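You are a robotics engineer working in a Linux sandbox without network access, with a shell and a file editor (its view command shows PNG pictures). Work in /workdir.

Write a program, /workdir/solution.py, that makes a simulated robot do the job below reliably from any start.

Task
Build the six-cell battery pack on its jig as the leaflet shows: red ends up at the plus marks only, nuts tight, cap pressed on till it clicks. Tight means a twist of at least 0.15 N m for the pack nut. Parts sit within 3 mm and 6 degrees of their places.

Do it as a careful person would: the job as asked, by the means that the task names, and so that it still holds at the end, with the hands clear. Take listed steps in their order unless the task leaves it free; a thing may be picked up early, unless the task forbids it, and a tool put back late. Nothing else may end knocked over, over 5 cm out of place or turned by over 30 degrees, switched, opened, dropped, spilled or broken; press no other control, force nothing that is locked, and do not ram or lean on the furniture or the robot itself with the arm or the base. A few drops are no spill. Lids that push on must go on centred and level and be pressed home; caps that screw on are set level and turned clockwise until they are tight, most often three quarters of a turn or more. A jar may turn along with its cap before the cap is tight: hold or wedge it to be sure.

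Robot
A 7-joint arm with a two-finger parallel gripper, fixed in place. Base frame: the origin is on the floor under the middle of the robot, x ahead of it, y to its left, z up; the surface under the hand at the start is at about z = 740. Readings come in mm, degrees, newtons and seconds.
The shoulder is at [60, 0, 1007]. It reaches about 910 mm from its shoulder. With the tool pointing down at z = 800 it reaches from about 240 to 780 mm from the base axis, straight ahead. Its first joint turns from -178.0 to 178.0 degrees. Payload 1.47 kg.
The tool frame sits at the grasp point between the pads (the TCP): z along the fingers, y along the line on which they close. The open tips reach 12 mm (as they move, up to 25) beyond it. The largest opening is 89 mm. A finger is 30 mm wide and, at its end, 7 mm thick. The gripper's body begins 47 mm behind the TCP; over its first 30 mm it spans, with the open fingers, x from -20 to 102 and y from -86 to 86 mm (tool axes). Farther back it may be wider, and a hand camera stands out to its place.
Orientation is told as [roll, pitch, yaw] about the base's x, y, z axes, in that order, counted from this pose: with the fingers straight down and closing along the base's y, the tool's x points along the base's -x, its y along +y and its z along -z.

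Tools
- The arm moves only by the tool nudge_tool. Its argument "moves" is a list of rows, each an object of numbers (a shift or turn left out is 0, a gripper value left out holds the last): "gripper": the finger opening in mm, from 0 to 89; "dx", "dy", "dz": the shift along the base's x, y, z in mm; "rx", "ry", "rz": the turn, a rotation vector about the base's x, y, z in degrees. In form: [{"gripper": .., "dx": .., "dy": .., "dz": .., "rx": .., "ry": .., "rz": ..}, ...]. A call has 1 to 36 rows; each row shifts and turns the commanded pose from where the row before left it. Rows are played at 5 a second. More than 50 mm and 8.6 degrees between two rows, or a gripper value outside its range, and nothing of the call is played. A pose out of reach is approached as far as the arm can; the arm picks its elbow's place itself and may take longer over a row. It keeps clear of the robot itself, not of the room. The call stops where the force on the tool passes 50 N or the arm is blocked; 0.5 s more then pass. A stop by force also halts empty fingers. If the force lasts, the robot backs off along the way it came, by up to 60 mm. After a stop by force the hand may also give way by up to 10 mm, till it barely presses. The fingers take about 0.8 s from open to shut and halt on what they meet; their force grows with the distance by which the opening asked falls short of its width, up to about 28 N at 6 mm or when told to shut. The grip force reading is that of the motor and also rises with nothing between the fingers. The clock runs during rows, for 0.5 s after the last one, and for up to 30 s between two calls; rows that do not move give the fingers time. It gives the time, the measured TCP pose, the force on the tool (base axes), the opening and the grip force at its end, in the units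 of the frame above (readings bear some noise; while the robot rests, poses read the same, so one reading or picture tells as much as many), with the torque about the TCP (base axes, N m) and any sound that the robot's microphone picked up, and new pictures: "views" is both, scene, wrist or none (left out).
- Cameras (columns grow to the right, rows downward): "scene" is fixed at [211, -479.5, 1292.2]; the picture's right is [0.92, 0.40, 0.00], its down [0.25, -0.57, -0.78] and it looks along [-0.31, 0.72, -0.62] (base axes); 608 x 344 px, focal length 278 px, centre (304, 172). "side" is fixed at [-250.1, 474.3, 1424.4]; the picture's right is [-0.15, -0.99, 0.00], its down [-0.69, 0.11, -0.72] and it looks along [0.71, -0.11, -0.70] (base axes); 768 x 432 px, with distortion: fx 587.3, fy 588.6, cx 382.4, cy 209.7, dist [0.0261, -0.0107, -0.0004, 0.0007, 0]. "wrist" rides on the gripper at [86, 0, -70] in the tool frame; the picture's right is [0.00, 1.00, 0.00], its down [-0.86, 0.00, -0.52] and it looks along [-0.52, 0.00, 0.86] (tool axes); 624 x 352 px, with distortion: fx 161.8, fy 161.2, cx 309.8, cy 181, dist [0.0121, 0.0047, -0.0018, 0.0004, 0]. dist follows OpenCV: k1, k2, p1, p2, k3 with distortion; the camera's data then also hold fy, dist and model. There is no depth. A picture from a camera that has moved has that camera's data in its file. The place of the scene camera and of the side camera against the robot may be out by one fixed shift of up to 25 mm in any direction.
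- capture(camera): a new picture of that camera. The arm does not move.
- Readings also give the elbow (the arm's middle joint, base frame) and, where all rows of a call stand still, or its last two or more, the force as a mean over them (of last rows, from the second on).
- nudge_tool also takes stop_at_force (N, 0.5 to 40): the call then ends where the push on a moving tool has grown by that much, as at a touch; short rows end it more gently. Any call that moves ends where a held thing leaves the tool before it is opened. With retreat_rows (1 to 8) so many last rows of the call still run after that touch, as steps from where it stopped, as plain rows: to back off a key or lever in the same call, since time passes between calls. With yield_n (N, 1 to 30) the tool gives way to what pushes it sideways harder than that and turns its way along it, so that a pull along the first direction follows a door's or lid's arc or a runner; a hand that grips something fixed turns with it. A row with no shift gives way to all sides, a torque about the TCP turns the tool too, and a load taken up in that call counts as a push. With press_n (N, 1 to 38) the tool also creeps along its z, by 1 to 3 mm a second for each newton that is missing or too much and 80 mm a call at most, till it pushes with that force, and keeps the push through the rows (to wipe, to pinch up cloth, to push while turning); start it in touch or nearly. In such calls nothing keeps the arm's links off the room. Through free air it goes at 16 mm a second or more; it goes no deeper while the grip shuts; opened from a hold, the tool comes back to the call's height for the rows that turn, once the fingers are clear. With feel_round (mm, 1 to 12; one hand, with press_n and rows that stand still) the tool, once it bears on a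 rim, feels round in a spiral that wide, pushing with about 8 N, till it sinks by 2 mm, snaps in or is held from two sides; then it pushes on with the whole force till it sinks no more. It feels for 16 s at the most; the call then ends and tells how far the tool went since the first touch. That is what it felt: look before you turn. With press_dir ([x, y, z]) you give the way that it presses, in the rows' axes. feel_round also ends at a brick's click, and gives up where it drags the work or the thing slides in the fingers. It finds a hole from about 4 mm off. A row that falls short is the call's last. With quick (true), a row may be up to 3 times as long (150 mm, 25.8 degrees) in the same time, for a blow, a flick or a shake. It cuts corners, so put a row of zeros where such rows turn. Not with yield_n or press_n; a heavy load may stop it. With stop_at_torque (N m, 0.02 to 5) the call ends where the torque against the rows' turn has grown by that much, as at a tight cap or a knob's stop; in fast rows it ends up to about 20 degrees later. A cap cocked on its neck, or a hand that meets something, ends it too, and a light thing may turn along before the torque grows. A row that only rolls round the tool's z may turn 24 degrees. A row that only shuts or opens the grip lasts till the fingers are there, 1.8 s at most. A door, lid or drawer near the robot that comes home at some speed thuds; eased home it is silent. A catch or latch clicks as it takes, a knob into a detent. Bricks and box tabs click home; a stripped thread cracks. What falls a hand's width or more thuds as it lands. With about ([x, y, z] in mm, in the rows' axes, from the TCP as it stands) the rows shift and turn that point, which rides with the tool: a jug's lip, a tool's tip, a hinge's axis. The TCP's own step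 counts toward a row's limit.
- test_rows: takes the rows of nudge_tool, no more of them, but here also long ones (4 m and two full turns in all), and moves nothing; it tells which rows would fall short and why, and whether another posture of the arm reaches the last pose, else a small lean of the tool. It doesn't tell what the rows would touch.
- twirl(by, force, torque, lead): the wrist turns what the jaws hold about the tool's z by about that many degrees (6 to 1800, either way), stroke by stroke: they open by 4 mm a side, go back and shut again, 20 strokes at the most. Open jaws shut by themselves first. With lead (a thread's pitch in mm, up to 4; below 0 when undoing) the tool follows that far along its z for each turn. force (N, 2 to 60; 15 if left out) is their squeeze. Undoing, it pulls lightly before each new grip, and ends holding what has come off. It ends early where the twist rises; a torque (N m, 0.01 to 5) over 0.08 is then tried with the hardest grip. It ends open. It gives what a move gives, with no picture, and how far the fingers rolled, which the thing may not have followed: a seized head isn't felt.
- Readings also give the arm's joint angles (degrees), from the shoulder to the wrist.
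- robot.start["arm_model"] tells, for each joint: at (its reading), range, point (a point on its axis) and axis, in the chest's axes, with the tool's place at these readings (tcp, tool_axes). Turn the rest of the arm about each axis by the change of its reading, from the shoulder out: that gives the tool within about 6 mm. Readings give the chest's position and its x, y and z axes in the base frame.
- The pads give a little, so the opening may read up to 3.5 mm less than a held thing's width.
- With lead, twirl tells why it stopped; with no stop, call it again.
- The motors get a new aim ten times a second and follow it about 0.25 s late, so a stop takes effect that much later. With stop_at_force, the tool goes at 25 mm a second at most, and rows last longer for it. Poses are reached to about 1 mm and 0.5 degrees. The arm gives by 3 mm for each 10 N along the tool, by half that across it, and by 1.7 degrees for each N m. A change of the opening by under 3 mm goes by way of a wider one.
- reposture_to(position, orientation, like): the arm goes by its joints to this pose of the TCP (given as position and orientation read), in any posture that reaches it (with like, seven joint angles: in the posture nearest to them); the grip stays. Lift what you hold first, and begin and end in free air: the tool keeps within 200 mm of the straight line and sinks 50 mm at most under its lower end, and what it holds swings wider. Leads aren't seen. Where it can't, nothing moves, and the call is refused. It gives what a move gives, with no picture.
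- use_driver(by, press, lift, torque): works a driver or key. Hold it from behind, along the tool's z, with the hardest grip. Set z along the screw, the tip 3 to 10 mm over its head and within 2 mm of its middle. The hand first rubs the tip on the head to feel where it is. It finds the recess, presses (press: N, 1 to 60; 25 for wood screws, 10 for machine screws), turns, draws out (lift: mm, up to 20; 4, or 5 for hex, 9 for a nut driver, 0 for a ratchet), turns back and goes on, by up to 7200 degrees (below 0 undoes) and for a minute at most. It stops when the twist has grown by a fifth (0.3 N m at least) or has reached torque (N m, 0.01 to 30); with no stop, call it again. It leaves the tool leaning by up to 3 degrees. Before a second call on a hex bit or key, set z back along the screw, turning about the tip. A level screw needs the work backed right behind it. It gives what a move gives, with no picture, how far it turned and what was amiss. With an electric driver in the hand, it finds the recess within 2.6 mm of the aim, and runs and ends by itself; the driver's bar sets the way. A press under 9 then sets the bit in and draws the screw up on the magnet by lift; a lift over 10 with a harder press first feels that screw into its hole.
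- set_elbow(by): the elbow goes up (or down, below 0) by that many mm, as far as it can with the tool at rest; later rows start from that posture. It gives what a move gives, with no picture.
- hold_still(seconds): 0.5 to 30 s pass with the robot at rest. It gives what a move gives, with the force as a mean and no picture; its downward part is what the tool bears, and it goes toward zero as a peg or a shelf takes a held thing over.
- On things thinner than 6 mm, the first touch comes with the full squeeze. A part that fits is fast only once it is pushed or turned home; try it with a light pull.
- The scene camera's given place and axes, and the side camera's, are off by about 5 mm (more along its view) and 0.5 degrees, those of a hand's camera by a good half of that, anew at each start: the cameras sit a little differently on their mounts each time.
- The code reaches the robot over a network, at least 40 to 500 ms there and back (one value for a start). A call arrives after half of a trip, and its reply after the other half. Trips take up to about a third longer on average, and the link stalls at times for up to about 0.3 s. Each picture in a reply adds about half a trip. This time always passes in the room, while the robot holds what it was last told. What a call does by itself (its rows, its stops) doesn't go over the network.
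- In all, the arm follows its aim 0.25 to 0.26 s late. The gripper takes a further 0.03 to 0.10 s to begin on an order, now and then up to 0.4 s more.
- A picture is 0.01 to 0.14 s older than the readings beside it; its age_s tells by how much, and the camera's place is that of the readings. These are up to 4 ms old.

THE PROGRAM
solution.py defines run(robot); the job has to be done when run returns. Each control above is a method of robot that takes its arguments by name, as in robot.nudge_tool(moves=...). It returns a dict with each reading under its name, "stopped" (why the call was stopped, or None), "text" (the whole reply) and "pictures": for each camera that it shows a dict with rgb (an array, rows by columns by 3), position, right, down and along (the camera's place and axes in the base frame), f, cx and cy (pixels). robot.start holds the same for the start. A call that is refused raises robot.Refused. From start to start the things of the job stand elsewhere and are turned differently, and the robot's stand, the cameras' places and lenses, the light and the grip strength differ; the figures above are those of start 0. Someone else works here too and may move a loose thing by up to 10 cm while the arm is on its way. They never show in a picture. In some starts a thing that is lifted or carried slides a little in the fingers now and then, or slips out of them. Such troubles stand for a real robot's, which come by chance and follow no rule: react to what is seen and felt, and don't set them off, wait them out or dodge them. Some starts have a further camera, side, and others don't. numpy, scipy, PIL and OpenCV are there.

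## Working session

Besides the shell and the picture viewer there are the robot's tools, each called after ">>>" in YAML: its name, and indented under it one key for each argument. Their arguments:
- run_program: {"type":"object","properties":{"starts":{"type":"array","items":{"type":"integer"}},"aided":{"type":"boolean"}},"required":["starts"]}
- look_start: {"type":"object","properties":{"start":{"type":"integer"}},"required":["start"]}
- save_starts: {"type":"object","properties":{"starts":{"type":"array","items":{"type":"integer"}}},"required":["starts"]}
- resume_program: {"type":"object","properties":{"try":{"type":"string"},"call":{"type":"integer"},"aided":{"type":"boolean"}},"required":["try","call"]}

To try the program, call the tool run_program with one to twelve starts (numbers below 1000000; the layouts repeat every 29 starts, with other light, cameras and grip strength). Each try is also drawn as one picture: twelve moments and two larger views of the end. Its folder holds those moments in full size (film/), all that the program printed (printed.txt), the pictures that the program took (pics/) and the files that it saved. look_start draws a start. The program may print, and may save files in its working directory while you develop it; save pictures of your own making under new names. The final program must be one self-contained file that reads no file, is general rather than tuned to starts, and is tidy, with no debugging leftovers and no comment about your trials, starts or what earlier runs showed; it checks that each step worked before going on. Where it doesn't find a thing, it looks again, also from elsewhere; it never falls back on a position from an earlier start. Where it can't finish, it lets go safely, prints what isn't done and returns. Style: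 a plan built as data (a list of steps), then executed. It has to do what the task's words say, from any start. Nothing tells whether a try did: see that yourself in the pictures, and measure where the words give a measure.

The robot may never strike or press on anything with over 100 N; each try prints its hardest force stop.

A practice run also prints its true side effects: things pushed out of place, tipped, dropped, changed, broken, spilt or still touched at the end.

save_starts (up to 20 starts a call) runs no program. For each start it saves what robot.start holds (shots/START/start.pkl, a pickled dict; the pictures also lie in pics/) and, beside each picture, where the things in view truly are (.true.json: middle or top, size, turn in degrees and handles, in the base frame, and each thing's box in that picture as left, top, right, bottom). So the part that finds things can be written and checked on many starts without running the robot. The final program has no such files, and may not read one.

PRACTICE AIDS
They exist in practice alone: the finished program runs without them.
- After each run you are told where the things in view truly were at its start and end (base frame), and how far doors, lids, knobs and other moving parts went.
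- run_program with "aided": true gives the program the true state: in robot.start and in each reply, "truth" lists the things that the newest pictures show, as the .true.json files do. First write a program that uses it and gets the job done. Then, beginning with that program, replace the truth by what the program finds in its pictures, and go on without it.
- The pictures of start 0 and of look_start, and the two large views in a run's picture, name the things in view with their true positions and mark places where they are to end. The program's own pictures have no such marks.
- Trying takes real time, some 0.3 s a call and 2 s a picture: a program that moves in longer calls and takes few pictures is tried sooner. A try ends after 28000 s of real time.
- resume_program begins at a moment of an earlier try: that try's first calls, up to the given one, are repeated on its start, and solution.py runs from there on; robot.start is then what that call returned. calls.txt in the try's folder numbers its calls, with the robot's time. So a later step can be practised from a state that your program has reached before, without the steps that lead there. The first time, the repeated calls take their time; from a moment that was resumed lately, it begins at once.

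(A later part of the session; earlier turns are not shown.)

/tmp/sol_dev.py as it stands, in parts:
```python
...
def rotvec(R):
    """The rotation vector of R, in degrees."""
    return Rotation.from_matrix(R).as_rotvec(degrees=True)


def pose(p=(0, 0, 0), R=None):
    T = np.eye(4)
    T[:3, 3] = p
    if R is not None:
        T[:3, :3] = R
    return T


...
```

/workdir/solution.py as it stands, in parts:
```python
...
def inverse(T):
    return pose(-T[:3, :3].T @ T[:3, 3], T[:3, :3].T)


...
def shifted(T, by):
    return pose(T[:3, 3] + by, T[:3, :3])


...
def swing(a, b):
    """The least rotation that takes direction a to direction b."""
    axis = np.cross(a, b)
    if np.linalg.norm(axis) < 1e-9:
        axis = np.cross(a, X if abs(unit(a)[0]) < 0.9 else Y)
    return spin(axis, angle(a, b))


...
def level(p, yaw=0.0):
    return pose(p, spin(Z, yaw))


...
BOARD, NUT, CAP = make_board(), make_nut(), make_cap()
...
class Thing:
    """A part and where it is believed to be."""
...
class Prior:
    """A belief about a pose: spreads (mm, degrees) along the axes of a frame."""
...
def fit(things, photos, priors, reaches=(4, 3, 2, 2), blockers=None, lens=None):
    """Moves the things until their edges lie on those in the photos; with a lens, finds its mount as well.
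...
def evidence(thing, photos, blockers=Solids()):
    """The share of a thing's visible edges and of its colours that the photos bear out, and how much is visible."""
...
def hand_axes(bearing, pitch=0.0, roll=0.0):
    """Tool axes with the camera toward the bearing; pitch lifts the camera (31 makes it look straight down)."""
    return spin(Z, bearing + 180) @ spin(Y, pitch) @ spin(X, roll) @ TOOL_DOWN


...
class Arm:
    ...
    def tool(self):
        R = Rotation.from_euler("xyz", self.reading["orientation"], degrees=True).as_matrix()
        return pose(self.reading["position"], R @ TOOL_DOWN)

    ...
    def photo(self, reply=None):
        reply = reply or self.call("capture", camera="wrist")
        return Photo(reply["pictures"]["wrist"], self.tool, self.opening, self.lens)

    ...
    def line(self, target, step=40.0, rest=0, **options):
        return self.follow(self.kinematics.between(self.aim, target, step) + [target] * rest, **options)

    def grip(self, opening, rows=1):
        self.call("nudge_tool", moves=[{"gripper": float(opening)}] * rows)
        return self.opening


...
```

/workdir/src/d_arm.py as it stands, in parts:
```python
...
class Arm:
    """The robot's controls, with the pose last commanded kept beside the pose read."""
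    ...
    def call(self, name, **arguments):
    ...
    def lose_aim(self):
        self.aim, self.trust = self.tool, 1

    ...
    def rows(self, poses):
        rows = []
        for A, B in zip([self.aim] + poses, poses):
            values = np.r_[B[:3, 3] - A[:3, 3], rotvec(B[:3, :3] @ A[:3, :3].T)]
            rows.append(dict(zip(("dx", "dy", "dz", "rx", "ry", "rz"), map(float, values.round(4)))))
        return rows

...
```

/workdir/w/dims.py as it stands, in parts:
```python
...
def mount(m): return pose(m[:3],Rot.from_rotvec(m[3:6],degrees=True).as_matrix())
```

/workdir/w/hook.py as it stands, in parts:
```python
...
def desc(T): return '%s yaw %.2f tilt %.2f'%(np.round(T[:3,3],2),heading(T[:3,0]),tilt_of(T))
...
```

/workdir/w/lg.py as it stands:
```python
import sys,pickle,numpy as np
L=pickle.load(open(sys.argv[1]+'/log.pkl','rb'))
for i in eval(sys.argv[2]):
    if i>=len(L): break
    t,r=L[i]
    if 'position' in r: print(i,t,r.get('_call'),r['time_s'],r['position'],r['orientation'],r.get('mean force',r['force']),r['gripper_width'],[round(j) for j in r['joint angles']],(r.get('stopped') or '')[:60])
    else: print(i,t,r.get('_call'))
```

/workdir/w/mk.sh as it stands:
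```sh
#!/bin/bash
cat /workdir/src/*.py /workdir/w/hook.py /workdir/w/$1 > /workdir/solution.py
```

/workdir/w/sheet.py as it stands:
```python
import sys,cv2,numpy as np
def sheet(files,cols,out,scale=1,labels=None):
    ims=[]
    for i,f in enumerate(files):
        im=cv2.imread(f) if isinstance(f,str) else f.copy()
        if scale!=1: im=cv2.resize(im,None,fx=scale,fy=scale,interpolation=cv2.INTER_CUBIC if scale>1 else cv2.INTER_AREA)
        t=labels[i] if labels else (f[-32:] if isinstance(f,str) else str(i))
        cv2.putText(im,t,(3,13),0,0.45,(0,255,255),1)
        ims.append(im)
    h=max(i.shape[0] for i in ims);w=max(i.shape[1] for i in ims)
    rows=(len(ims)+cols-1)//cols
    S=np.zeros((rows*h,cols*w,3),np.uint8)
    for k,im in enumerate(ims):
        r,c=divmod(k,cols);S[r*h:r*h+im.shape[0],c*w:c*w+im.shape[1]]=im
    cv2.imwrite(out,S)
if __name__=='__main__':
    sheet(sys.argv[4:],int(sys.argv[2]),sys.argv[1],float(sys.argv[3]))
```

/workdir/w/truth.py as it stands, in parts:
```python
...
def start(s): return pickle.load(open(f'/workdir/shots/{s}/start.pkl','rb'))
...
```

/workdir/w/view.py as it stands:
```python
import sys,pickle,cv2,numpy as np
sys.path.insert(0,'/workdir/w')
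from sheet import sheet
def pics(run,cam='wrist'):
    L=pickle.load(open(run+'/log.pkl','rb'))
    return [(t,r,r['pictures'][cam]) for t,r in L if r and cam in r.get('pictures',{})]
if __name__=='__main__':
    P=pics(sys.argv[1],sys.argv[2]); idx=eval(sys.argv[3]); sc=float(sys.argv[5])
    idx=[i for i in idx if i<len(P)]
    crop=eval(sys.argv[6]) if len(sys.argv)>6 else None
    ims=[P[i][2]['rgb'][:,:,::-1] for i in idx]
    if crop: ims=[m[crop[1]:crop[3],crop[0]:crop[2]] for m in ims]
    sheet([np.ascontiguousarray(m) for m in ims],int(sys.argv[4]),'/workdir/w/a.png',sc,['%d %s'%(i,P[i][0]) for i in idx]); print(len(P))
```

```bash
cd /workdir/w; head -16 ../runs/008_start0/printed.txt | cut -c1-110; python3 view.py ../runs/008_start0 wrist "range(10)" 3 2 "(190,60,430,300)"
```

```text
#1  nudge 288.8 [343.4, 399.4, 899.7] [0.4, -0.2, 136.6] F [0.0, -0.6, -0.4] T [0.0, 0.01, -0.01] w 24.6 0.1  
#2  nudge 296.7 [343.0, 399.3, 899.4] [0.4, -0.2, 138.1] F [-0.1, -0.2, -1.1] T [0.0, 0.01, 0.01] w 24.6 0.0  
#3  nudge 304.7 [344.0, 398.9, 900.0] [0.4, -0.2, 139.5] F [-0.1, -0.1, 1.1] T [0.0, 0.0, -0.03] w 24.6 0.0  
#4  nudge 312.6 [343.0, 399.1, 899.7] [0.4, -0.2, 138.0] F [-0.1, -1.2, 0.0] T [0.02, 0.04, 0.0] w 24.6 0.1  
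#5  nudge 320.6 [343.6, 399.2, 900.7] [0.4, -0.2, 136.5] F [-0.1, -0.3, 0.0] T [-0.02, -0.03, 0.02] w 24.6 0.1
#6  nudge 328.6 [343.7, 399.5, 899.7] [0.4, -0.2, 135.0] F [0.0, 0.5, 0.0] T [0.0, -0.02, 0.01] w 24.6 0.1  
#7  nudge 336.6 [348.0, 399.7, 899.9] [0.4, -0.3, 140.0] F [-0.4, -0.3, 0.0] T [0.01, 0.03, -0.02] w 24.6 0.0 
#8  nudge 344.5 [351.5, 399.3, 899.9] [0.4, -0.3, 145.0] F [0.0, 0.0, -0.4] T [0.0, -0.01, 0.0] w 24.6 0.1  
#9  nudge 352.5 [354.8, 399.2, 899.8] [0.4, -0.3, 150.1] F [0.1, 0.2, 0.7] T [0.02, 0.03, 0.02] w 24.6 0.1  
#10  nudge 360.5 [350.4, 399.5, 900.1] [0.2, -0.2, 145.0] F [-0.8, -0.6, 0.6] T [0.03, 0.01, -0.04] w 24.6 0.1
#11  nudge 368.4 [346.7, 398.8, 900.0] [0.2, -0.2, 139.9] F [-0.9, 0.4, -0.2] T [0.01, -0.02, 0.03] w 24.6 0.1
#12  nudge 376.4 [343.7, 399.9, 899.8] [0.2, -0.2, 135.0] F [-0.3, -0.4, 0.2] T [0.0, 0.0, -0.01] w 24.6 0.1  
#13  nudge 382.0 [343.3, 399.0, 900.2] [0.5, -0.1, -44.6] F [0.3, 0.7, 1.3] T [0.0, -0.01, 0.01] w 24.6 0.1  
#14  nudge 387.5 [343.4, 399.4, 899.7] [0.3, -0.3, 134.9] F [0.6, -0.1, 0.8] T [0.0, -0.03, 0.0] w 24.6 0.1  
#15  nudge 393.1 [343.6, 399.2, 899.9] [0.5, -0.2, -44.8] F [0.1, 0.2, -0.3] T [0.03, -0.02, 0.0] w 24.6 0.1  
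#16  nudge 398.7 [343.7, 399.3, 899.6] [0.3, -0.3, 135.1] F [0.3, -0.2, 1.1] T [0.03, -0.01, 0.02] w 24.6 0.1 
11
```

View /workdir/w/a.png

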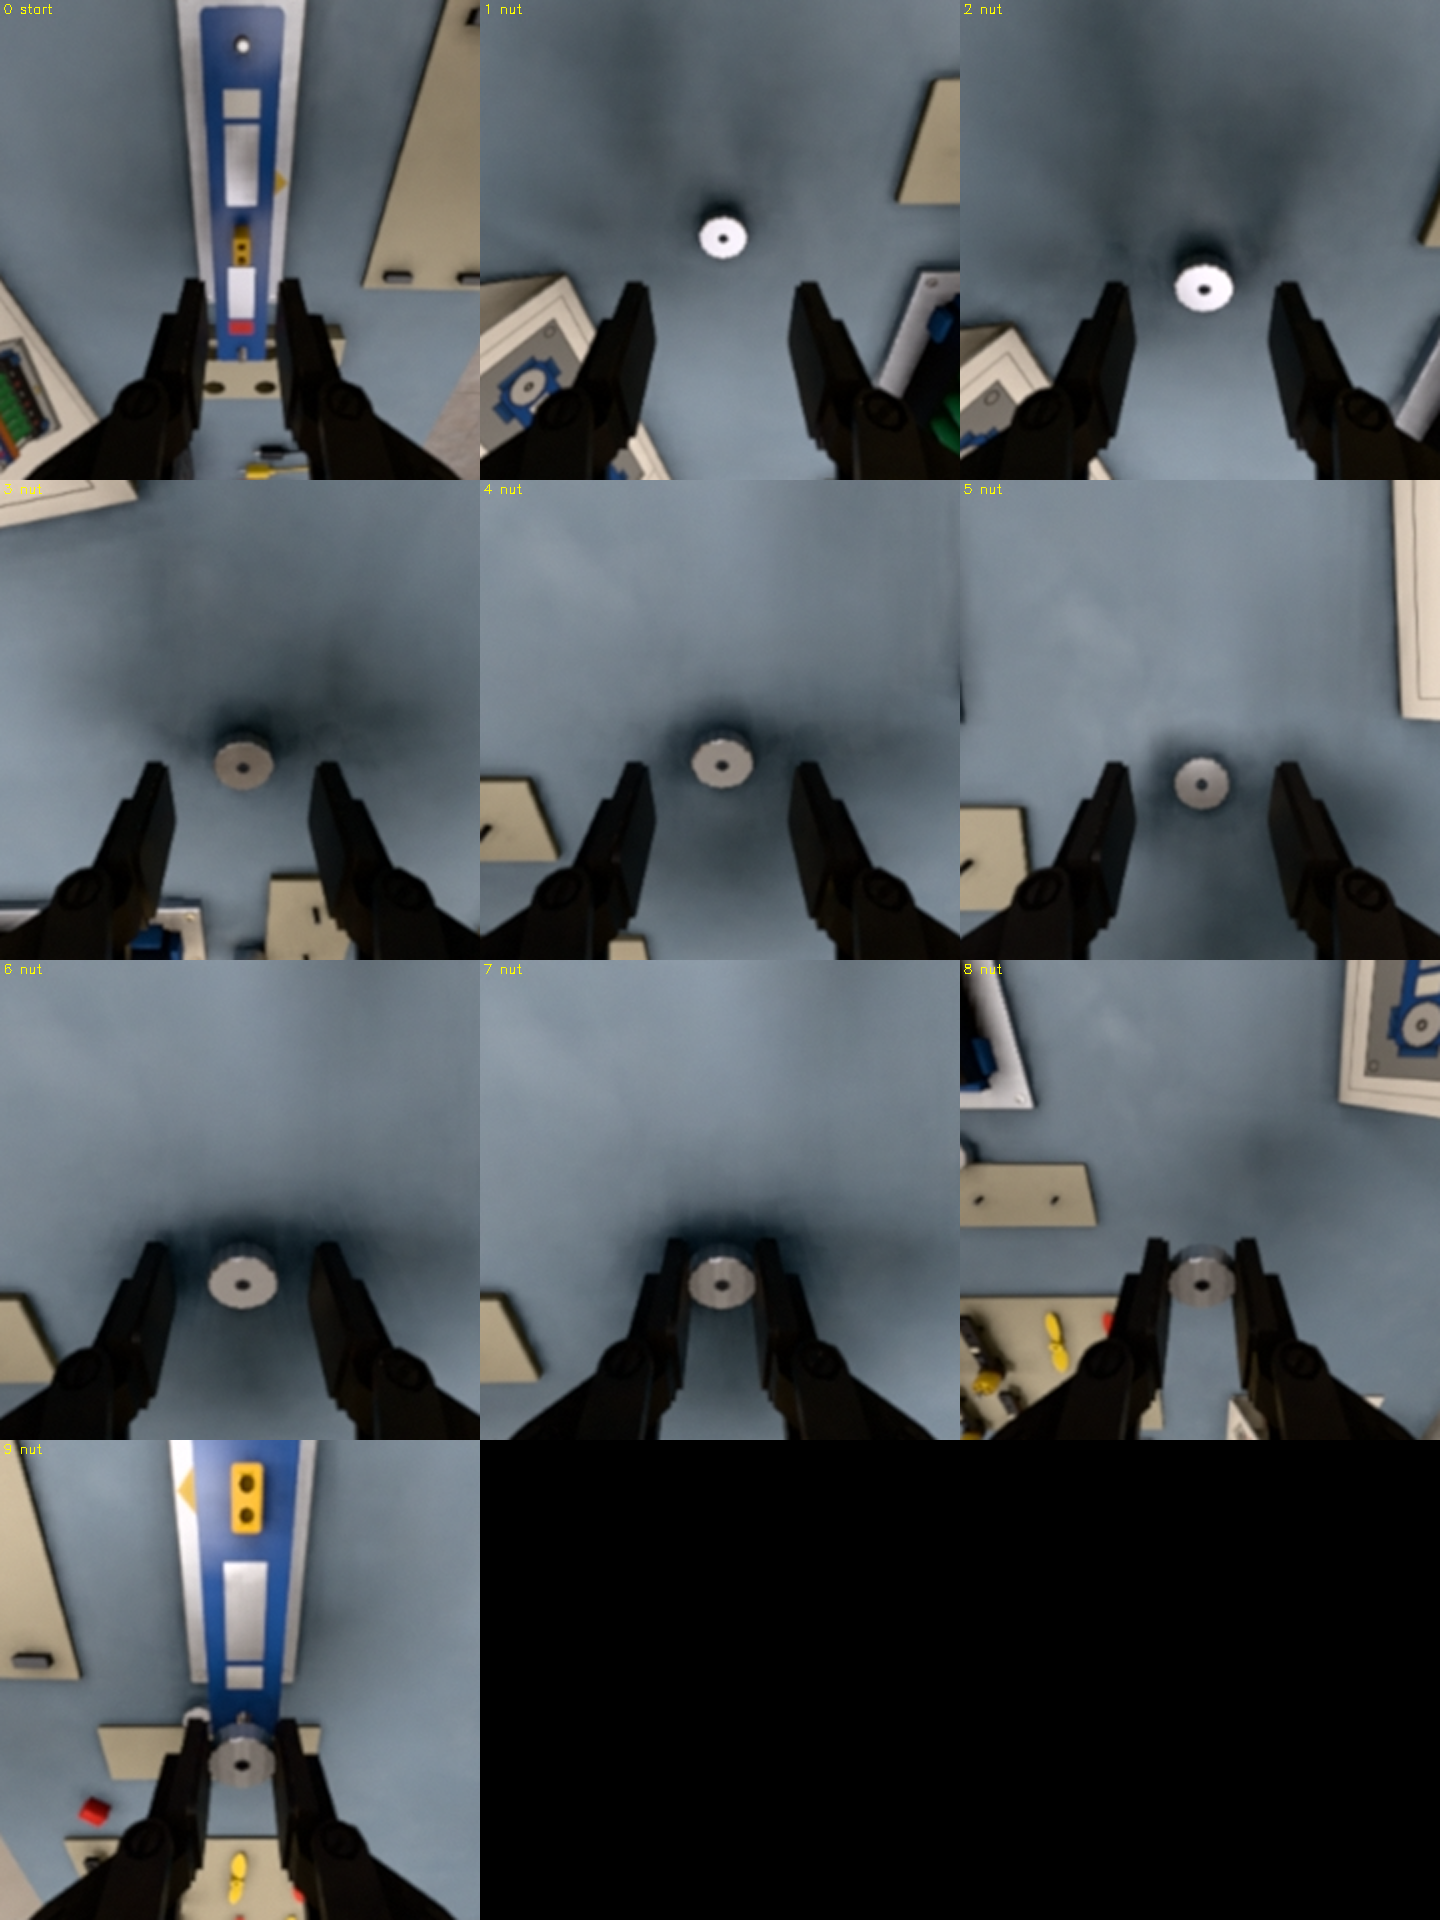

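```bash
cd /workdir; tail -3 runs/008_start0/calls.txt; python3 - <<'E'
import re
s=open('src/d_arm.py').read()
s=s.replace("""            values = np.r_[B[:3, 3] - A[:3, 3], rotvec(B[:3, :3] @ A[:3, :3].T)]
""","""            values = np.r_[B[:3, 3].round(1) - A[:3, 3].round(1), rotvec(B[:3, :3] @ A[:3, :3].T)]
""")
open('src/d_arm.py','w').write(s)
E
cd w; cat > e6.py <<'E'
def experiment(spy):
    import pickle
    st=pickle.load(open('/workdir/shots/0/start.pkl','rb'))
    spy.start=dict(st,**{k:v for k,v in spy.start.items() if k!='pictures'})
    arm=Arm(spy); K=arm.kinematics
    arm.lens.mount=pose((-0.03,0.65,5.15),Rotation.from_rotvec((-0.10,-0.16,0.026),degrees=True).as_matrix())
    def show(r): print('>>',' | '.join(l for l in r['text'].splitlines() if not l.startswith(('chest','elbow','truth'))),'\n',[(t['name'],t['centre'],t['yaw'],t['tilt']) for t in r.get('truth',[]) if 'pack nut' in t['name'] or 'holder' in t['name']])
    for k in range(5):
        r=arm.call('twirl',by=540,force=20,torque=0.22,lead=0.8); show(r); arm.lose_aim()
        r=arm.call('capture',camera='wrist');print([(t['name'],t['centre'],t['yaw'],t['tilt']) for t in r.get('truth',[]) if 'pack nut' in t['name'] or 'holder' in t['name']])
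E
./mk.sh e6.py
```

```text
228 426.7 s capture
229 430.9 s nudge_tool
230 431.2 s capture
```

>>> resume_program:
  try: "008_start0"
  call: 230
  aided: true

```text
start 0: the program ran to its end; ended at 610 s after 10 calls; force stops 0; side effects: none; picture: runs/009_start0/film.png
truly, at the start (base frame, mm): cell holder middle [413.0, 462.0, 783.0], turned 134.0 degrees; battery cell middle [136.0, 498.0, 780.0], turned -45.0 degrees; battery cell middle [173.0, 461.0, 780.0], turned -45.0 degrees; battery cell middle [231.0, 642.0, 775.0], turned -150.0 degrees; battery cell middle [209.0, 498.0, 780.0], turned -45.0 degrees; battery cell middle [341.0, 594.0, 775.0], turned 63.0 degrees; battery cell middle [246.0, 535.0, 780.0], turned -45.0 degrees; cell spacer middle [254.0, 302.0, 760.0], turned -47.0 degrees; contact board middle [209.0, 259.0, 763.0], turned -47.0 degrees; pack nut middle [423.0, 276.0, 747.0], turned -124.0 degrees; pack nut middle [545.0, 406.0, 746.0], turned -143.0 degrees; connector cap middle [425.0, 131.0, 748.0], turned -177.0 degrees; red motor arm middle [493.0, 44.0, 770.0], turned -45.0 degrees; yellow motor arm middle [539.0, 90.0, 770.0], turned -45.0 degrees; nut board middle [454.0, 253.0, 747.0], turned -45.0 degrees; yellow propeller middle [593.0, 143.0, 750.0], turned -47.0 degrees
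truly, at the end (base frame, mm): cell holder middle [343.0, 400.0, 791.0], turned -45.0 degrees; battery cell middle [317.0, 425.0, 787.0], turned -45.0 degrees; battery cell middle [368.0, 374.0, 787.0], turned -45.0 degrees; battery cell middle [334.0, 408.0, 787.0], turned -149.0 degrees; battery cell middle [351.0, 391.0, 787.0], turned -45.0 degrees; battery cell middle [300.0, 442.0, 787.0], turned 62.0 degrees; battery cell middle [385.0, 357.0, 787.0], turned -45.0 degrees; cell spacer middle [343.0, 399.0, 819.0], turned -45.0 degrees; contact board middle [344.0, 399.0, 836.0], turned -45.0 degrees; pack nut middle [423.0, 276.0, 747.0], turned -124.0 degrees; pack nut middle [401.0, 341.0, 831.0], turned -93.0 degrees; connector cap middle [425.0, 131.0, 748.0], turned -177.0 degrees; nut board middle [454.0, 253.0, 747.0], turned -45.0 degrees; pack parts board middle [231.0, 280.0, 747.0], turned -47.0 degrees; cell stand middle [191.0, 516.0, 750.0], turned -45.0 degrees; yellow propeller middle [593.0, 143.0, 750.0], turned -47.0 degrees
| position: [400.3, 340.9, 857.6] | orientation: [-1.2, 0.0, 134.4] | force: [-0.1, 0.0, -0.7] | mean force: [0.0, 0.01, 0.23] | wrist_torque: [0.0, 0.0, -0.03] | gripper_width: 36.4 | grasp_force: 0.0 | joint angles: [27.8, 10.3, 17.6, 124.5, -4.3, 44.6, 93.8] | fingers rolled: 540.0 | strokes: 4 
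 [('cell holder', [343.0, 399.0, 791.0], -45.0, 0), ('pack nut', [423.0, 276.0, 747.0], -124.0, 7), ('pack nut', [401.0, 341.0, 834.0], -136.0, 0)]
[('cell holder', [343.0, 399.0, 791.0], -45.0, 0), ('pack nut', [423.0, 276.0, 747.0], -124.0, 7), ('pack nut', [401.0, 341.0, 834.0], -136.0, 0)]
>> time_s: 535.5 | position: [400.0, 341.5, 857.2] | orientation: [-2.0, -0.3, 134.5] | force: [0.6, 0.7, 0.9] | mean force: [-0.03, -0.11, 0.04] | wrist_torque: [0.0, -0.01, 0.0] | gripper_width: 35.4 | grasp_force: 0.1 | joint angles: [30.4, 9.8, 14.9, 125.3, -3.3, 43.3, 92.9] | fingers rolled: 540.0 | strokes: 4 
 [('cell holder', [343.0, 400.0, 791.0], -45.0, 0), ('pack nut', [423.0, 276.0, 747.0], -124.0, 7), ('pack nut', [401.0, 342.0, 832.0], 45.0, 0)]
[('cell holder', [343.0, 400.0, 791.0], -45.0, 0), ('pack nut', [423.0, 276.0, 747.0], -124.0, 7), ('pack nut', [401.0, 342.0, 832.0], 45.0, 0)]
>> time_s: 573.3 | position: [400.5, 339.9, 855.8] | orientation: [-2.2, -0.3, 134.6] | force: [1.3, 0.8, -0.5] | mean force: [0.07, 0.02, -0.03] | wrist_torque: [-0.02, 0.03, 0.04] | gripper_width: 35.4 | grasp_force: 0.1 | joint angles: [31.2, 9.6, 13.9, 125.9, -3.0, 42.6, 92.5] | fingers rolled: 540.0 | strokes: 4 
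 [('cell holder', [343.0, 399.0, 791.0], -45.0, 0), ('pack nut', [423.0, 276.0, 747.0], -124.0, 7), ('pack nut', [401.0, 341.0, 831.0], -135.0, 0)]
[('cell holder', [343.0, 399.0, 791.0], -45.0, 0), ('pack nut', [423.0, 276.0, 747.0], -124.0, 7), ('pack nut', [401.0, 341.0, 831.0], -135.0, 0)]
>> time_s: 609.1 | position: [400.3, 340.7, 855.0] | orientation: [-1.1, 2.2, -152.9] | force: [0.0, 0.0, -0.4] | mean force: [0.0, -0.05, 0.01] | wrist_torque: [-0.03, 0.02, 0.01] | gripper_width: 35.4 | grasp_force: 0.1 | joint angles: [25.1, 9.9, 20.2, 126.0, -4.5, 42.3, 21.1] | fingers rolled: 269.0 | strokes: 4 | stopped: it turns too hard, or the strokes slip, at about 0.21 N m 
 [('cell holder', [343.0, 400.0, 791.0], -45.0, 0), ('pack nut', [423.0, 276.0, 747.0], -124.0, 7), ('pack nut', [401.0, 341.0, 831.0], -93.0, 0)]
[('cell holder', [343.0, 400.0, 791.0], -45.0, 0), ('pack nut', [423.0, 276.0, 747.0], -124.0, 7), ('pack nut', [401.0, 341.0, 831.0], -93.0, 0)]
```

```bash
cd /workdir; cat runs/009_start0/printed.txt | head -4 | cut -c1-700; cd w; python3 - <<'E'
import pickle
L=pickle.load(open('../runs/009_start0/log.pkl','rb'))
for t,r in L[1:]:
    if 'truth' in r: print(r['_call'][0],[(t['name'],t['centre'],t['yaw'],t['tilt']) for t in r['truth'] if any(k in t['name'] for k in('spacer','contact'))])
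print(L[2][1]['truth'])
E
```

```text
>> time_s: 460.4 | position: [400.0, 341.2, 858.0] | orientation: [-0.5, -0.1, 134.6] | force: [0.0, -0.6, -0.4] | mean force: [0.13, 0.1, -0.03] | wrist_torque: [-0.03, 0.03, 0.01] | gripper_width: 35.4 | grasp_force: 0.1 | joint angles: [21.3, 11.1, 24.4, 123.8, -6.3, 45.8, 95.0] | fingers rolled: 540.0 | strokes: 4 
 [('cell holder', [343.0, 399.0, 791.0], -45.0, 0), ('pack nut', [423.0, 276.0, 747.0], -124.0, 7), ('pack nut', [401.0, 341.0, 835.0], 39.0, 0)]
[('cell holder', [343.0, 399.0, 791.0], -45.0, 0), ('pack nut', [423.0, 276.0, 747.0], -124.0, 7), ('pack nut', [401.0, 341.0, 835.0], 39.0, 0)]
>> time_s: 497.7 | position: [400.3, 340.9, 857.6] | orientation: [-1.2, 0.0, 134.4] | force: [-0.1, 0.0, -0.7] | mean force: [0.0, 0.01, 0.23] | wrist_torque: [0.0, 0.0, -0.03] | gripper_width: 36.4 | grasp_force: 0.0 | joint angles: [27.8, 10.3, 17.6, 124.5, -4.3, 44.6, 93.8] | fingers rolled: 540.0 | strokes: 4 
twirl [('cell spacer', [343.0, 399.0, 815.0], -45.0, 0), ('contact board', [343.0, 399.0, 830.0], -45.0, 0)]
capture [('cell spacer', [343.0, 399.0, 815.0], -45.0, 0), ('contact board', [343.0, 399.0, 830.0], -45.0, 0)]
twirl [('cell spacer', [342.0, 400.0, 815.0], -45.0, 0), ('contact board', [343.0, 400.0, 830.0], -45.0, 0)]
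capture [('cell spacer', [342.0, 400.0, 815.0], -45.0, 0), ('contact board', [343.0, 400.0, 830.0], -45.0, 0)]
twirl [('cell spacer', [343.0, 400.0, 815.0], -45.0, 0), ('contact board', [343.0, 400.0, 830.0], -45.0, 0)]
capture [('cell spacer', [343.0, 400.0, 815.0], -45.0, 0), ('contact board', [343.0, 400.0, 830.0], -45.0, 0)]
twirl [('cell spacer', [343.0, 400.0, 815.0], -45.0, 0), ('contact board', [343.0, 399.0, 831.0], -45.0, 1)]
capture [('cell spacer', [343.0, 400.0, 815.0], -45.0, 0), ('contact board', [343.0, 399.0, 831.0], -45.0, 1)]
twirl [('cell spacer', [343.0, 399.0, 819.0], -45.0, 3), ('contact board', [344.0, 399.0, 836.0], -45.0, 5)]
capture [('cell spacer', [343.0, 399.0, 819.0], -45.0, 3), ('contact board', [344.0, 399.0, 836.0], -45.0, 5)]
[{'name': 'cell holder', 'centre': [343.0, 399.0, 791.0], 'size': [186.0, 30.0, 87.0], 'yaw': -45.0, 'tilt': 0, 'foot_top_z': [748.0, 835.0]}, {'name': 'battery cell', 'centre': [317.0, 424.0, 787.0], 'size': [21.0, 21.0, 70.0], 'yaw': -45.0, 'tilt': 180, 'foot_top_z': [752.0, 822.0]}, {'name': 'battery cell', 'centre': [368.0, 373.0, 787.0], 'size': [21.0, 21.0, 70.0], 'yaw': -45.0, 'tilt': 0, 'foot_top_z': [752.0, 822.0]}, {'name': 'battery cell', 'centre': [335.0, 407.0, 787.0], 'size': [21.0, 21.0, 70.0], 'yaw': -149.0, 'tilt': 0, 'foot_top_z': [752.0, 822.0]}, {'name': 'battery cell', 'centre': [351.0, 391.0, 787.0], 'size': [21.0, 21.0, 70.0], 'yaw': -45.0, 'tilt': 180, 'foot_top_z': [752.0, 822.0]}, {'name': 'battery cell', 'centre': [300.0, 442.0, 787.0], 'size': [21.0, 21.0, 70.0], 'yaw': 62.0, 'tilt': 0, 'foot_top_z': [752.0, 822.0]}, {'name': 'battery cell', 'centre': [385.0, 356.0, 787.0], 'size': [21.0, 21.0, 70.0], 'yaw': -45.0, 'tilt': 180, 'foot_top_z': [752.0, 822.0]}, {'name': 'cell spacer', 'centre':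 [343.0, 399.0, 815.0], 'size': [186.0, 30.0, 10.0], 'yaw': -45.0, 'tilt': 0, 'foot_top_z': [810.0, 820.0]}, {'name': 'contact board', 'centre': [343.0, 399.0, 830.0], 'size': [186.0, 30.0, 17.0], 'yaw': -45.0, 'tilt': 0, 'foot_top_z': [822.0, 839.0]}, {'name': 'pack nut', 'centre': [423.0, 276.0, 747.0], 'size': [23.0, 23.0, 13.0], 'yaw': -124.0, 'tilt': 7, 'foot_top_z': [739.0, 755.0]}, {'name': 'pack nut', 'centre': [401.0, 341.0, 835.0], 'size': [23.0, 23.0, 13.0], 'yaw': 39.0, 'tilt': 0, 'foot_top_z': [828.0, 841.0]}, {'name': 'connector cap', 'centre': [425.0, 131.0, 748.0], 'size': [22.0, 14.0, 16.0], 'yaw': -177.0, 'tilt': 0, 'foot_top_z': [740.0, 756.0]}, {'name': 'nut board', 'centre': [454.0, 253.0, 747.0], 'size': [56.0, 170.0, 15.0], 'yaw': -45.0, 'tilt': 0, 'foot_top_z': [740.0, 755.0]}, {'name': 'pack parts board', 'centre': [231.0, 280.0, 747.0], 'size': [210.0, 110.0, 15.0], 'yaw': -47.0, 'tilt': 0, 'foot_top_z': [740.0, 755.0]}, {'name': 'cell stand', 'centre': [191.0, 516.0, 750.0], 'size': [88.0, 140.0, 20.0], 'yaw': -45.0, 'tilt': 0, 'foot_top_z': [740.0, 760.0]}, {'name': 'yellow propeller', 'centre': [593.0, 143.0, 750.0], 'size': [96.0, 15.0, 9.0], 'yaw': -47.0, 'tilt': 0, 'foot_top_z': [746.0, 755.0]}]
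```

View /workdir/runs/009_start0/film.png

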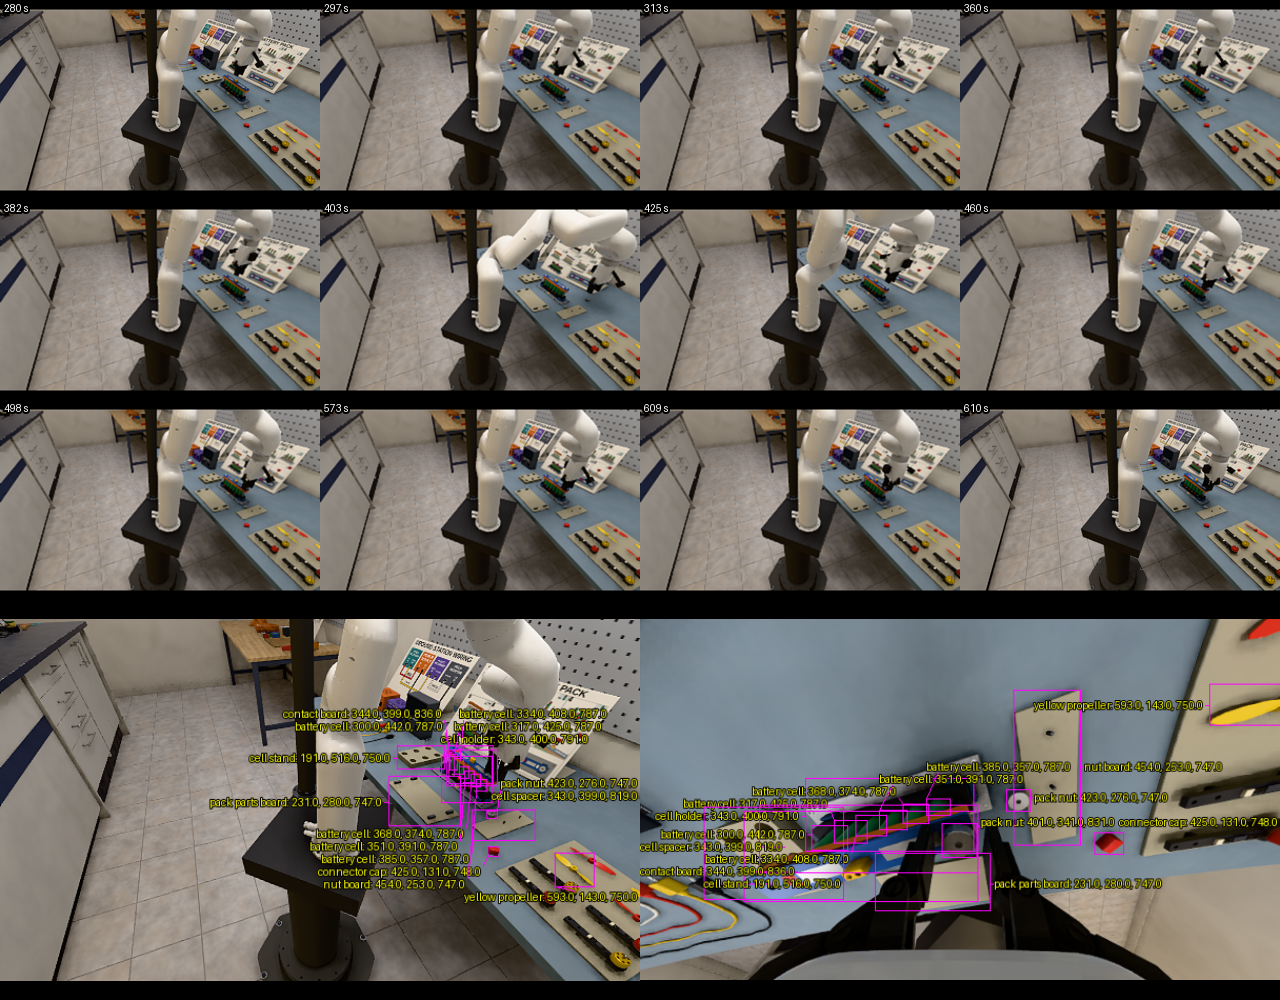

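```bash
cd /workdir/w; cat > xp.py <<'E'
def resume(spy,s=0,mount=((-0.03,0.65,5.15),(-0.10,-0.16,0.026))):
    import pickle
    st=pickle.load(open('/workdir/shots/%d/start.pkl'%s,'rb'))
    spy.start=dict(st,**{k:v for k,v in spy.start.items() if k!='pictures'})
    arm=Arm(spy)
    arm.lens.mount=pose(mount[0],Rotation.from_rotvec(mount[1],degrees=True).as_matrix())
    return arm
def tr(r,keys): return [(t['name'][:9],t['centre'],t['yaw'],t['tilt']) for t in r.get('truth',[]) if any(k in t['name'] for k in keys)]
def show(r,keys=('pack nut','contact','cap')): print('>>',' | '.join(l for l in r['text'].splitlines() if not l.startswith(('chest','elbow','truth','force','grasp_f'))),'\n   ',tr(r,keys))
E
cat > e7.py <<'E'
def experiment(spy):
    arm=resume(spy); K=arm.kinematics
    def up(z=900): arm.line(pose(np.r_[arm.aim[:2,3],z],arm.aim[:3,:3]))
    def over(T,z=900,**k): up(z); arm.line(pose(np.r_[T[:2,3],z],T[:3,:3]),**k)
    r=arm.call('twirl',by=1750,force=20,torque=0.22,lead=0.8); arm.lose_aim(); show(r); show(arm.call('capture',camera='wrist'))
    over(pose((423,276,900),hand_axes(45)),grip=50)
    P=[]
    for b,pitch,z in((45,0,830),(45,0,800),(135,0,800),(-45,0,800)):
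        arm.line(pose((423,276,z),hand_axes(b,pitch)),rest=1); P.append(arm.photo())
    nut=Thing(NUT,level((423,276,741)))
    fit([nut],P,[Prior(nut.T,(5,5,3),10)],(6,5,4,3,2,2)); print(desc(nut.T),evidence(nut,P),nut.T[:3,2])
    R=swing(Z,nut.T[:3,2])@hand_axes(45); a=nut.T[:3,2]
    T=pose(nut.T[:3,3]+a*31,R); arm.line(shifted(T,25*a)); spy.verbose=True; arm.line(T,step=3,stop_at_force=4); arm.photo(); arm.grip(0,2); arm.photo(); G=inverse(nut.T)@arm.tool; up(); ph=arm.photo()
    nut.T=ph.tool@inverse(G); T0=nut.T; fit([nut],[ph],[Prior(T0,(2,.5,1),(1,3,1),ph.tool[:3,:3])],(5,4,3,2,2)); G=inverse(nut.T)@ph.tool; print('inhand',desc(inverse(G)))
    jig=level((342.94,399.09,740),-45); S=jig@pose((-82,0,8+87))
    T=pose(S[:3,3]+Z*G[2,3],hand_axes(135)); over(T); arm.line(shifted(T,10*Z),rest=1); arm.photo()
    print('T',T[:3,3])
    arm.line(shifted(T,-12*Z),step=1,stop_at_force=3); arm.photo(); spy.verbose=False
    for by in (1800,1800):
        r=arm.call('twirl',by=by,force=20,torque=0.25,lead=0.8); arm.lose_aim(); show(r); show(arm.call('capture',camera='wrist'))
    S=jig@pose((82,0,8+87)); T=pose(np.r_[S[:2,3],856],hand_axes(135)); over(T,grip=36); arm.line(T,rest=1)
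    r=arm.call('twirl',by=900,force=20,torque=0.25,lead=0.8); arm.lose_aim(); show(r); show(arm.call('capture',camera='wrist'))
    up(); print(len(spy.log)-1)
E
cat > mk.sh <<'E'
#!/bin/bash
cat /workdir/src/*.py /workdir/w/hook.py /workdir/w/xp.py /workdir/w/$1 > /workdir/solution.py
E
./mk.sh e7.py
```

```text
(no output)
```

>>> resume_program:
  try: "008_start0"
  call: 230
  aided: true

```text
start 0: the program ran to its end; ended at 547 s after 35 calls; force stops 0; side effects: none; picture: runs/010_start0/film.png
truly, at the start (base frame, mm): cell holder middle [413.0, 462.0, 783.0], turned 134.0 degrees; battery cell middle [136.0, 498.0, 780.0], turned -45.0 degrees; battery cell middle [173.0, 461.0, 780.0], turned -45.0 degrees; battery cell middle [231.0, 642.0, 775.0], turned -150.0 degrees; battery cell middle [209.0, 498.0, 780.0], turned -45.0 degrees; battery cell middle [341.0, 594.0, 775.0], turned 63.0 degrees; battery cell middle [246.0, 535.0, 780.0], turned -45.0 degrees; cell spacer middle [254.0, 302.0, 760.0], turned -47.0 degrees; contact board middle [209.0, 259.0, 763.0], turned -47.0 degrees; pack nut middle [423.0, 276.0, 747.0], turned -124.0 degrees; pack nut middle [545.0, 406.0, 746.0], turned -143.0 degrees; connector cap middle [425.0, 131.0, 748.0], turned -177.0 degrees; red motor arm middle [493.0, 44.0, 770.0], turned -45.0 degrees; yellow motor arm middle [539.0, 90.0, 770.0], turned -45.0 degrees; nut board middle [454.0, 253.0, 747.0], turned -45.0 degrees; yellow propeller middle [593.0, 143.0, 750.0], turned -47.0 degrees
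truly, at the end (base frame, mm): cell holder middle [319.0, 376.0, 762.0], turned -45.0 degrees; battery cell middle [279.0, 387.0, 756.0], turned -46.0 degrees; battery cell middle [342.0, 348.0, 761.0], turned -47.0 degrees; battery cell middle [300.0, 373.0, 758.0], turned 86.0 degrees; battery cell middle [321.0, 360.0, 759.0], turned -47.0 degrees; battery cell middle [263.0, 405.0, 756.0], turned 164.0 degrees; battery cell middle [362.0, 334.0, 762.0], turned -47.0 degrees; cell spacer middle [301.0, 358.0, 756.0], turned -44.0 degrees; contact board middle [281.0, 332.0, 753.0], turned -31.0 degrees; pack nut middle [423.0, 276.0, 747.0], turned -124.0 degrees; pack nut middle [348.0, 289.0, 753.0], turned 19.0 degrees; connector cap middle [425.0, 131.0, 748.0], turned -177.0 degrees; nut board middle [454.0, 253.0, 747.0], turned -45.0 degrees; pack parts board middle [231.0, 280.0, 747.0], turned -47.0 degrees; cell stand middle [191.0, 516.0, 750.0], turned -45.0 degrees; yellow propeller middle [593.0, 143.0, 750.0], turned -47.0 degrees
-0.2] T [0.02, 0.04, -0.01] w 0.2 23.0  
#22  nudge 526.7 [284.6, 456.3, 902.9] [0.2, -0.3, -45.2] F [0.3, -0.5, 0.5] T [0.04, 0.03, 0.0] w 0.2 22.3  
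T [284.95724394 457.07275606 892.36567698]
#24  nudge 532.3 [285.1, 457.1, 880.4] [0.2, -0.3, -45.3] F [0.0, -0.9, 1.3] T [0.04, 0.02, -0.01] w 0.2 23.1  
>> time_s: 535.0 | position: [284.9, 457.2, 880.4] | orientation: [0.2, -0.3, -45.2] | mean force: [0.0, -0.25, -0.03] | wrist_torque: [-0.01, -0.03, -0.04] | gripper_width: 0.2 | joint angles: [36.0, 14.9, 29.6, 115.5, -9.8, 51.8, -63.9] | fingers rolled: 0.0 | strokes: 0 | stopped: the jaws are shut, and hold nothing 
    [('contact b', [281.0, 332.0, 753.0], -31.0, 103), ('pack nut', [423.0, 276.0, 747.0], -124.0, 7), ('pack nut', [348.0, 289.0, 753.0], 19.0, 103), ('connector', [425.0, 131.0, 748.0], -177.0, 0)]
>> taken 
    [('contact b', [281.0, 332.0, 753.0], -31.0, 103), ('pack nut', [423.0, 276.0, 747.0], -124.0, 7), ('pack nut', [348.0, 289.0, 753.0], 19.0, 103), ('connector', [425.0, 131.0, 748.0], -177.0, 0)]
>> time_s: 537.7 | position: [285.0, 457.2, 880.4] | orientation: [0.2, -0.3, -45.2] | mean force: [-0.06, -0.02, 0.15] | wrist_torque: [0.0, 0.0, -0.02] | gripper_width: 0.2 | joint angles: [36.0, 14.9, 29.6, 115.5, -9.8, 51.8, -63.9] | fingers rolled: 0.0 | strokes: 0 | stopped: the jaws are shut, and hold nothing 
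    [('contact b', [281.0, 332.0, 753.0], -31.0, 103), ('pack nut', [423.0, 276.0, 747.0], -124.0, 7), ('pack nut', [348.0, 289.0, 753.0], 19.0, 103), ('connector', [425.0, 131.0, 748.0], -177.0, 0)]
>> taken 
    [('contact b', [281.0, 332.0, 753.0], -31.0, 103), ('pack nut', [423.0, 276.0, 747.0], -124.0, 7), ('pack nut', [348.0, 289.0, 753.0], 19.0, 103), ('connector', [425.0, 131.0, 748.0], -177.0, 0)]
>> time_s: 544.8 | position: [399.9, 343.2, 855.7] | orientation: [-0.2, 0.2, -45.0] | mean force: [0.12, 0.11, 0.04] | wrist_torque: [0.01, -0.02, -0.02] | gripper_width: 0.0 | joint angles: [22.8, 11.9, 23.1, 122.9, -6.1, 46.5, -85.4] | fingers rolled: 0.0 | strokes: 0 | stopped: the jaws are shut, and hold nothing 
    [('contact b', [281.0, 332.0, 753.0], -31.0, 103), ('pack nut', [423.0, 276.0, 747.0], -124.0, 7), ('pack nut', [348.0, 289.0, 753.0], 19.0, 103), ('connector', [425.0, 131.0, 748.0], -177.0, 0)]
>> taken 
    [('contact b', [281.0, 332.0, 753.0], -31.0, 103), ('pack nut', [423.0, 276.0, 747.0], -124.0, 7), ('pack nut', [348.0, 289.0, 753.0], 19.0, 103), ('connector', [425.0, 131.0, 748.0], -177.0, 0)]
35
```

```bash
cd /workdir; cat runs/010_start0/printed.txt | cut -c1-420
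```

```text
>> time_s: 492.2 | position: [400.6, 341.2, 856.2] | orientation: [-0.7, 0.3, 74.3] | mean force: [0.27, -0.17, -0.09] | wrist_torque: [0.0, -0.02, -0.02] | gripper_width: 35.6 | joint angles: [34.3, 10.8, 11.3, 123.4, -4.0, 45.9, 154.0] | fingers rolled: 1140.0 | strokes: 7 
    [('contact b', [343.0, 399.0, 830.0], -45.0, 0), ('pack nut', [423.0, 276.0, 747.0], -124.0, 7), ('pack nut', [401.0, 341.0, 834.0], 160.0, 0), ('connector', [425.0, 131.0, 748.0], -177.0, 0)]
>> taken 
    [('contact b', [343.0, 399.0, 830.0], -45.0, 0), ('pack nut', [423.0, 276.0, 747.0], -124.0, 7), ('pack nut', [401.0, 341.0, 834.0], 160.0, 0), ('connector', [425.0, 131.0, 748.0], -177.0, 0)]
[423.74 275.1  740.9 ] yaw 0.23 tilt 7.14 (np.float64(0.8704059575188358), np.float64(0.7461538461538462), np.float64(209.806737796272)) [-0.0774434   0.09730348  0.99223715]
#14  nudge 516.8 [423.9, 276.4, 798.4] [6.4, -1.0, -136.0] F [-0.5, 0.6, 0.4] T [0.03, 0.01, 0.01] w 49.5 0.0 stopped in row 2: the force on the tool changed by as much as was aske {'stopped in row 2': "the force on the tool changed by as much as was asked; the commanded pose now lies on the row's line, as far along as the tool got"}
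#16  nudge 519.0 [423.8, 276.6, 798.7] [6.5, -0.9, -136.0] F [0.17, -0.14, -0.16] T [-0.02, 0.01, 0.01] w 0.2 23.5  
#18  nudge 520.8 [424.4, 276.0, 900.8] [6.5, -0.9, -136.0] F [0.3, -1.2, 0.9] T [0.03, -0.03, 0.02] w 0.2 22.6  
inhand [-0.82 -5.55 57.45] yaw 44.06 tilt 179.05
#20  nudge 522.2 [424.9, 276.4, 900.8] [6.5, -0.9, -136.0] F [0.08, 0.05, -0.04] T [0.01, 0.01, 0.01] w 0.2 22.5  
#21  nudge 525.5 [284.3, 457.2, 900.3] [0.2, -0.3, -45.1] F [-0.6, 0.5, -0.2] T [0.02, 0.04, -0.01] w 0.2 23.0  
#22  nudge 526.7 [284.6, 456.3, 902.9] [0.2, -0.3, -45.2] F [0.3, -0.5, 0.5] T [0.04, 0.03, 0.0] w 0.2 22.3  
T [284.95724394 457.07275606 892.36567698]
#24  nudge 532.3 [285.1, 457.1, 880.4] [0.2, -0.3, -45.3] F [0.0, -0.9, 1.3] T [0.04, 0.02, -0.01] w 0.2 23.1  
>> time_s: 535.0 | position: [284.9, 457.2, 880.4] | orientation: [0.2, -0.3, -45.2] | mean force: [0.0, -0.25, -0.03] | wrist_torque: [-0.01, -0.03, -0.04] | gripper_width: 0.2 | joint angles: [36.0, 14.9, 29.6, 115.5, -9.8, 51.8, -63.9] | fingers rolled: 0.0 | strokes: 0 | stopped: the jaws are shut, and hold nothing 
    [('contact b', [281.0, 332.0, 753.0], -31.0, 103), ('pack nut', [423.0, 276.0, 747.0], -124.0, 7), ('pack nut', [348.0, 289.0, 753.0], 19.0, 103), ('connector', [425.0, 131.0, 748.0], -177.0, 0)]
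>> taken 
    [('contact b', [281.0, 332.0, 753.0], -31.0, 103), ('pack nut', [423.0, 276.0, 747.0], -124.0, 7), ('pack nut', [348.0, 289.0, 753.0], 19.0, 103), ('connector', [425.0, 131.0, 748.0], -177.0, 0)]
>> time_s: 537.7 | position: [285.0, 457.2, 880.4] | orientation: [0.2, -0.3, -45.2] | mean force: [-0.06, -0.02, 0.15] | wrist_torque: [0.0, 0.0, -0.02] | gripper_width: 0.2 | joint angles: [36.0, 14.9, 29.6, 115.5, -9.8, 51.8, -63.9] | fingers rolled: 0.0 | strokes: 0 | stopped: the jaws are shut, and hold nothing 
    [('contact b', [281.0, 332.0, 753.0], -31.0, 103), ('pack nut', [423.0, 276.0, 747.0], -124.0, 7), ('pack nut', [348.0, 289.0, 753.0], 19.0, 103), ('connector', [425.0, 131.0, 748.0], -177.0, 0)]
>> taken 
    [('contact b', [281.0, 332.0, 753.0], -31.0, 103), ('pack nut', [423.0, 276.0, 747.0], -124.0, 7), ('pack nut', [348.0, 289.0, 753.0], 19.0, 103), ('connector', [425.0, 131.0, 748.0], -177.0, 0)]
>> time_s: 544.8 | position: [399.9, 343.2, 855.7] | orientation: [-0.2, 0.2, -45.0] | mean force: [0.12, 0.11, 0.04] | wrist_torque: [0.01, -0.02, -0.02] | gripper_width: 0.0 | joint angles: [22.8, 11.9, 23.1, 122.9, -6.1, 46.5, -85.4] | fingers rolled: 0.0 | strokes: 0 | stopped: the jaws are shut, and hold nothing 
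    [('contact b', [281.0, 332.0, 753.0], -31.0, 103), ('pack nut', [423.0, 276.0, 747.0], -124.0, 7), ('pack nut', [348.0, 289.0, 753.0], 19.0, 103), ('connector', [425.0, 131.0, 748.0], -177.0, 0)]
>> taken 
    [('contact b', [281.0, 332.0, 753.0], -31.0, 103), ('pack nut', [423.0, 276.0, 747.0], -124.0, 7), ('pack nut', [348.0, 289.0, 753.0], 19.0, 103), ('connector', [425.0, 131.0, 748.0], -177.0, 0)]
35
```

```bash
cd /workdir/w; python3 lg.py ../runs/010_start0 "range(0,15)" | cut -c1-200;  python3 view.py ../runs/010_start0 wrist "range(1,7)" 2 1
```

```text
0 start None 431.2 [400.8, 340.7, 858.5] [0.3, 0.1, -45.0] [0.0, 0.3, 0.0] 23.4 [-17, 23, 65, 122, -28, 51, -70] 
1  ('twirl', {'by': 1750, 'force': 20, 'torque': 0.22, 'lead': 0.8}, 0) 492.2 [400.6, 341.2, 856.2] [-0.7, 0.3, 74.3] [0.27, -0.17, -0.09] 35.6 [34, 11, 11, 123, -4, 46, 154] 
2  ('capture', {'camera': 'wrist'}, 0)
3  ('nudge_tool', {}, 2) 493.8 [399.9, 340.8, 900.8] [-0.7, 0.2, 74.2] [0.3, 0.2, -0.4] 35.6 [34, 7, 12, 121, -3, 53, 153] 
4  ('nudge_tool', {}, 21) 498.8 [422.5, 277.2, 900.3] [0.2, 0.0, -135.1] [0.1, 0.3, 0.2] 49.6 [23, 2, 14, 126, -1, 52, -7] 
5  ('nudge_tool', {}, 3) 500.1 [422.6, 278.4, 830.7] [0.3, -0.1, -135.2] [0.1, 0.7, 0.7] 49.6 [24, 10, 14, 130, -4, 41, -4] 
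6  ('capture', {'camera': 'wrist'}, 0)
7  ('nudge_tool', {}, 2) 501.8 [422.7, 277.4, 801.2] [0.3, -0.1, -135.2] [-0.4, 0.1, 0.0] 49.6 [24, 14, 13, 131, -6, 36, -3] 
8  ('capture', {'camera': 'wrist'}, 0)
9  ('nudge_tool', {}, 13) 505.6 [422.6, 276.3, 800.4] [0.3, -0.3, -45.2] [0.7, -0.5, -0.3] 49.6 [11, 14, 26, 132, -11, 36, -89] 
10  ('capture', {'camera': 'wrist'}, 0)
11  ('nudge_tool', {}, 25) 511.8 [423.3, 276.2, 800.0] [0.0, -0.2, 134.7] [0.1, -0.6, 0.1] 49.6 [34, 13, 3, 131, -1, 36, 83] 
12  ('capture', {'camera': 'wrist'}, 0)
13  ('nudge_tool', {}, 13) 515.6 [439.4, 284.8, 805.7] [6.5, -0.9, -140.0] [35.7, 11.2, -0.1] 47.0 [28, 16, 11, 126, -15, 40, 10] 
14  ('nudge_tool', {'stop_at_force': 4}, 9) 516.8 [423.9, 276.4, 798.4] [6.4, -1.0, -136.0] [-0.5, 0.6, 0.4] 49.5 [27, 14, 12, 130, -16, 37, 7] stopped in row 2: the force on the tool changed by as mu
14
```

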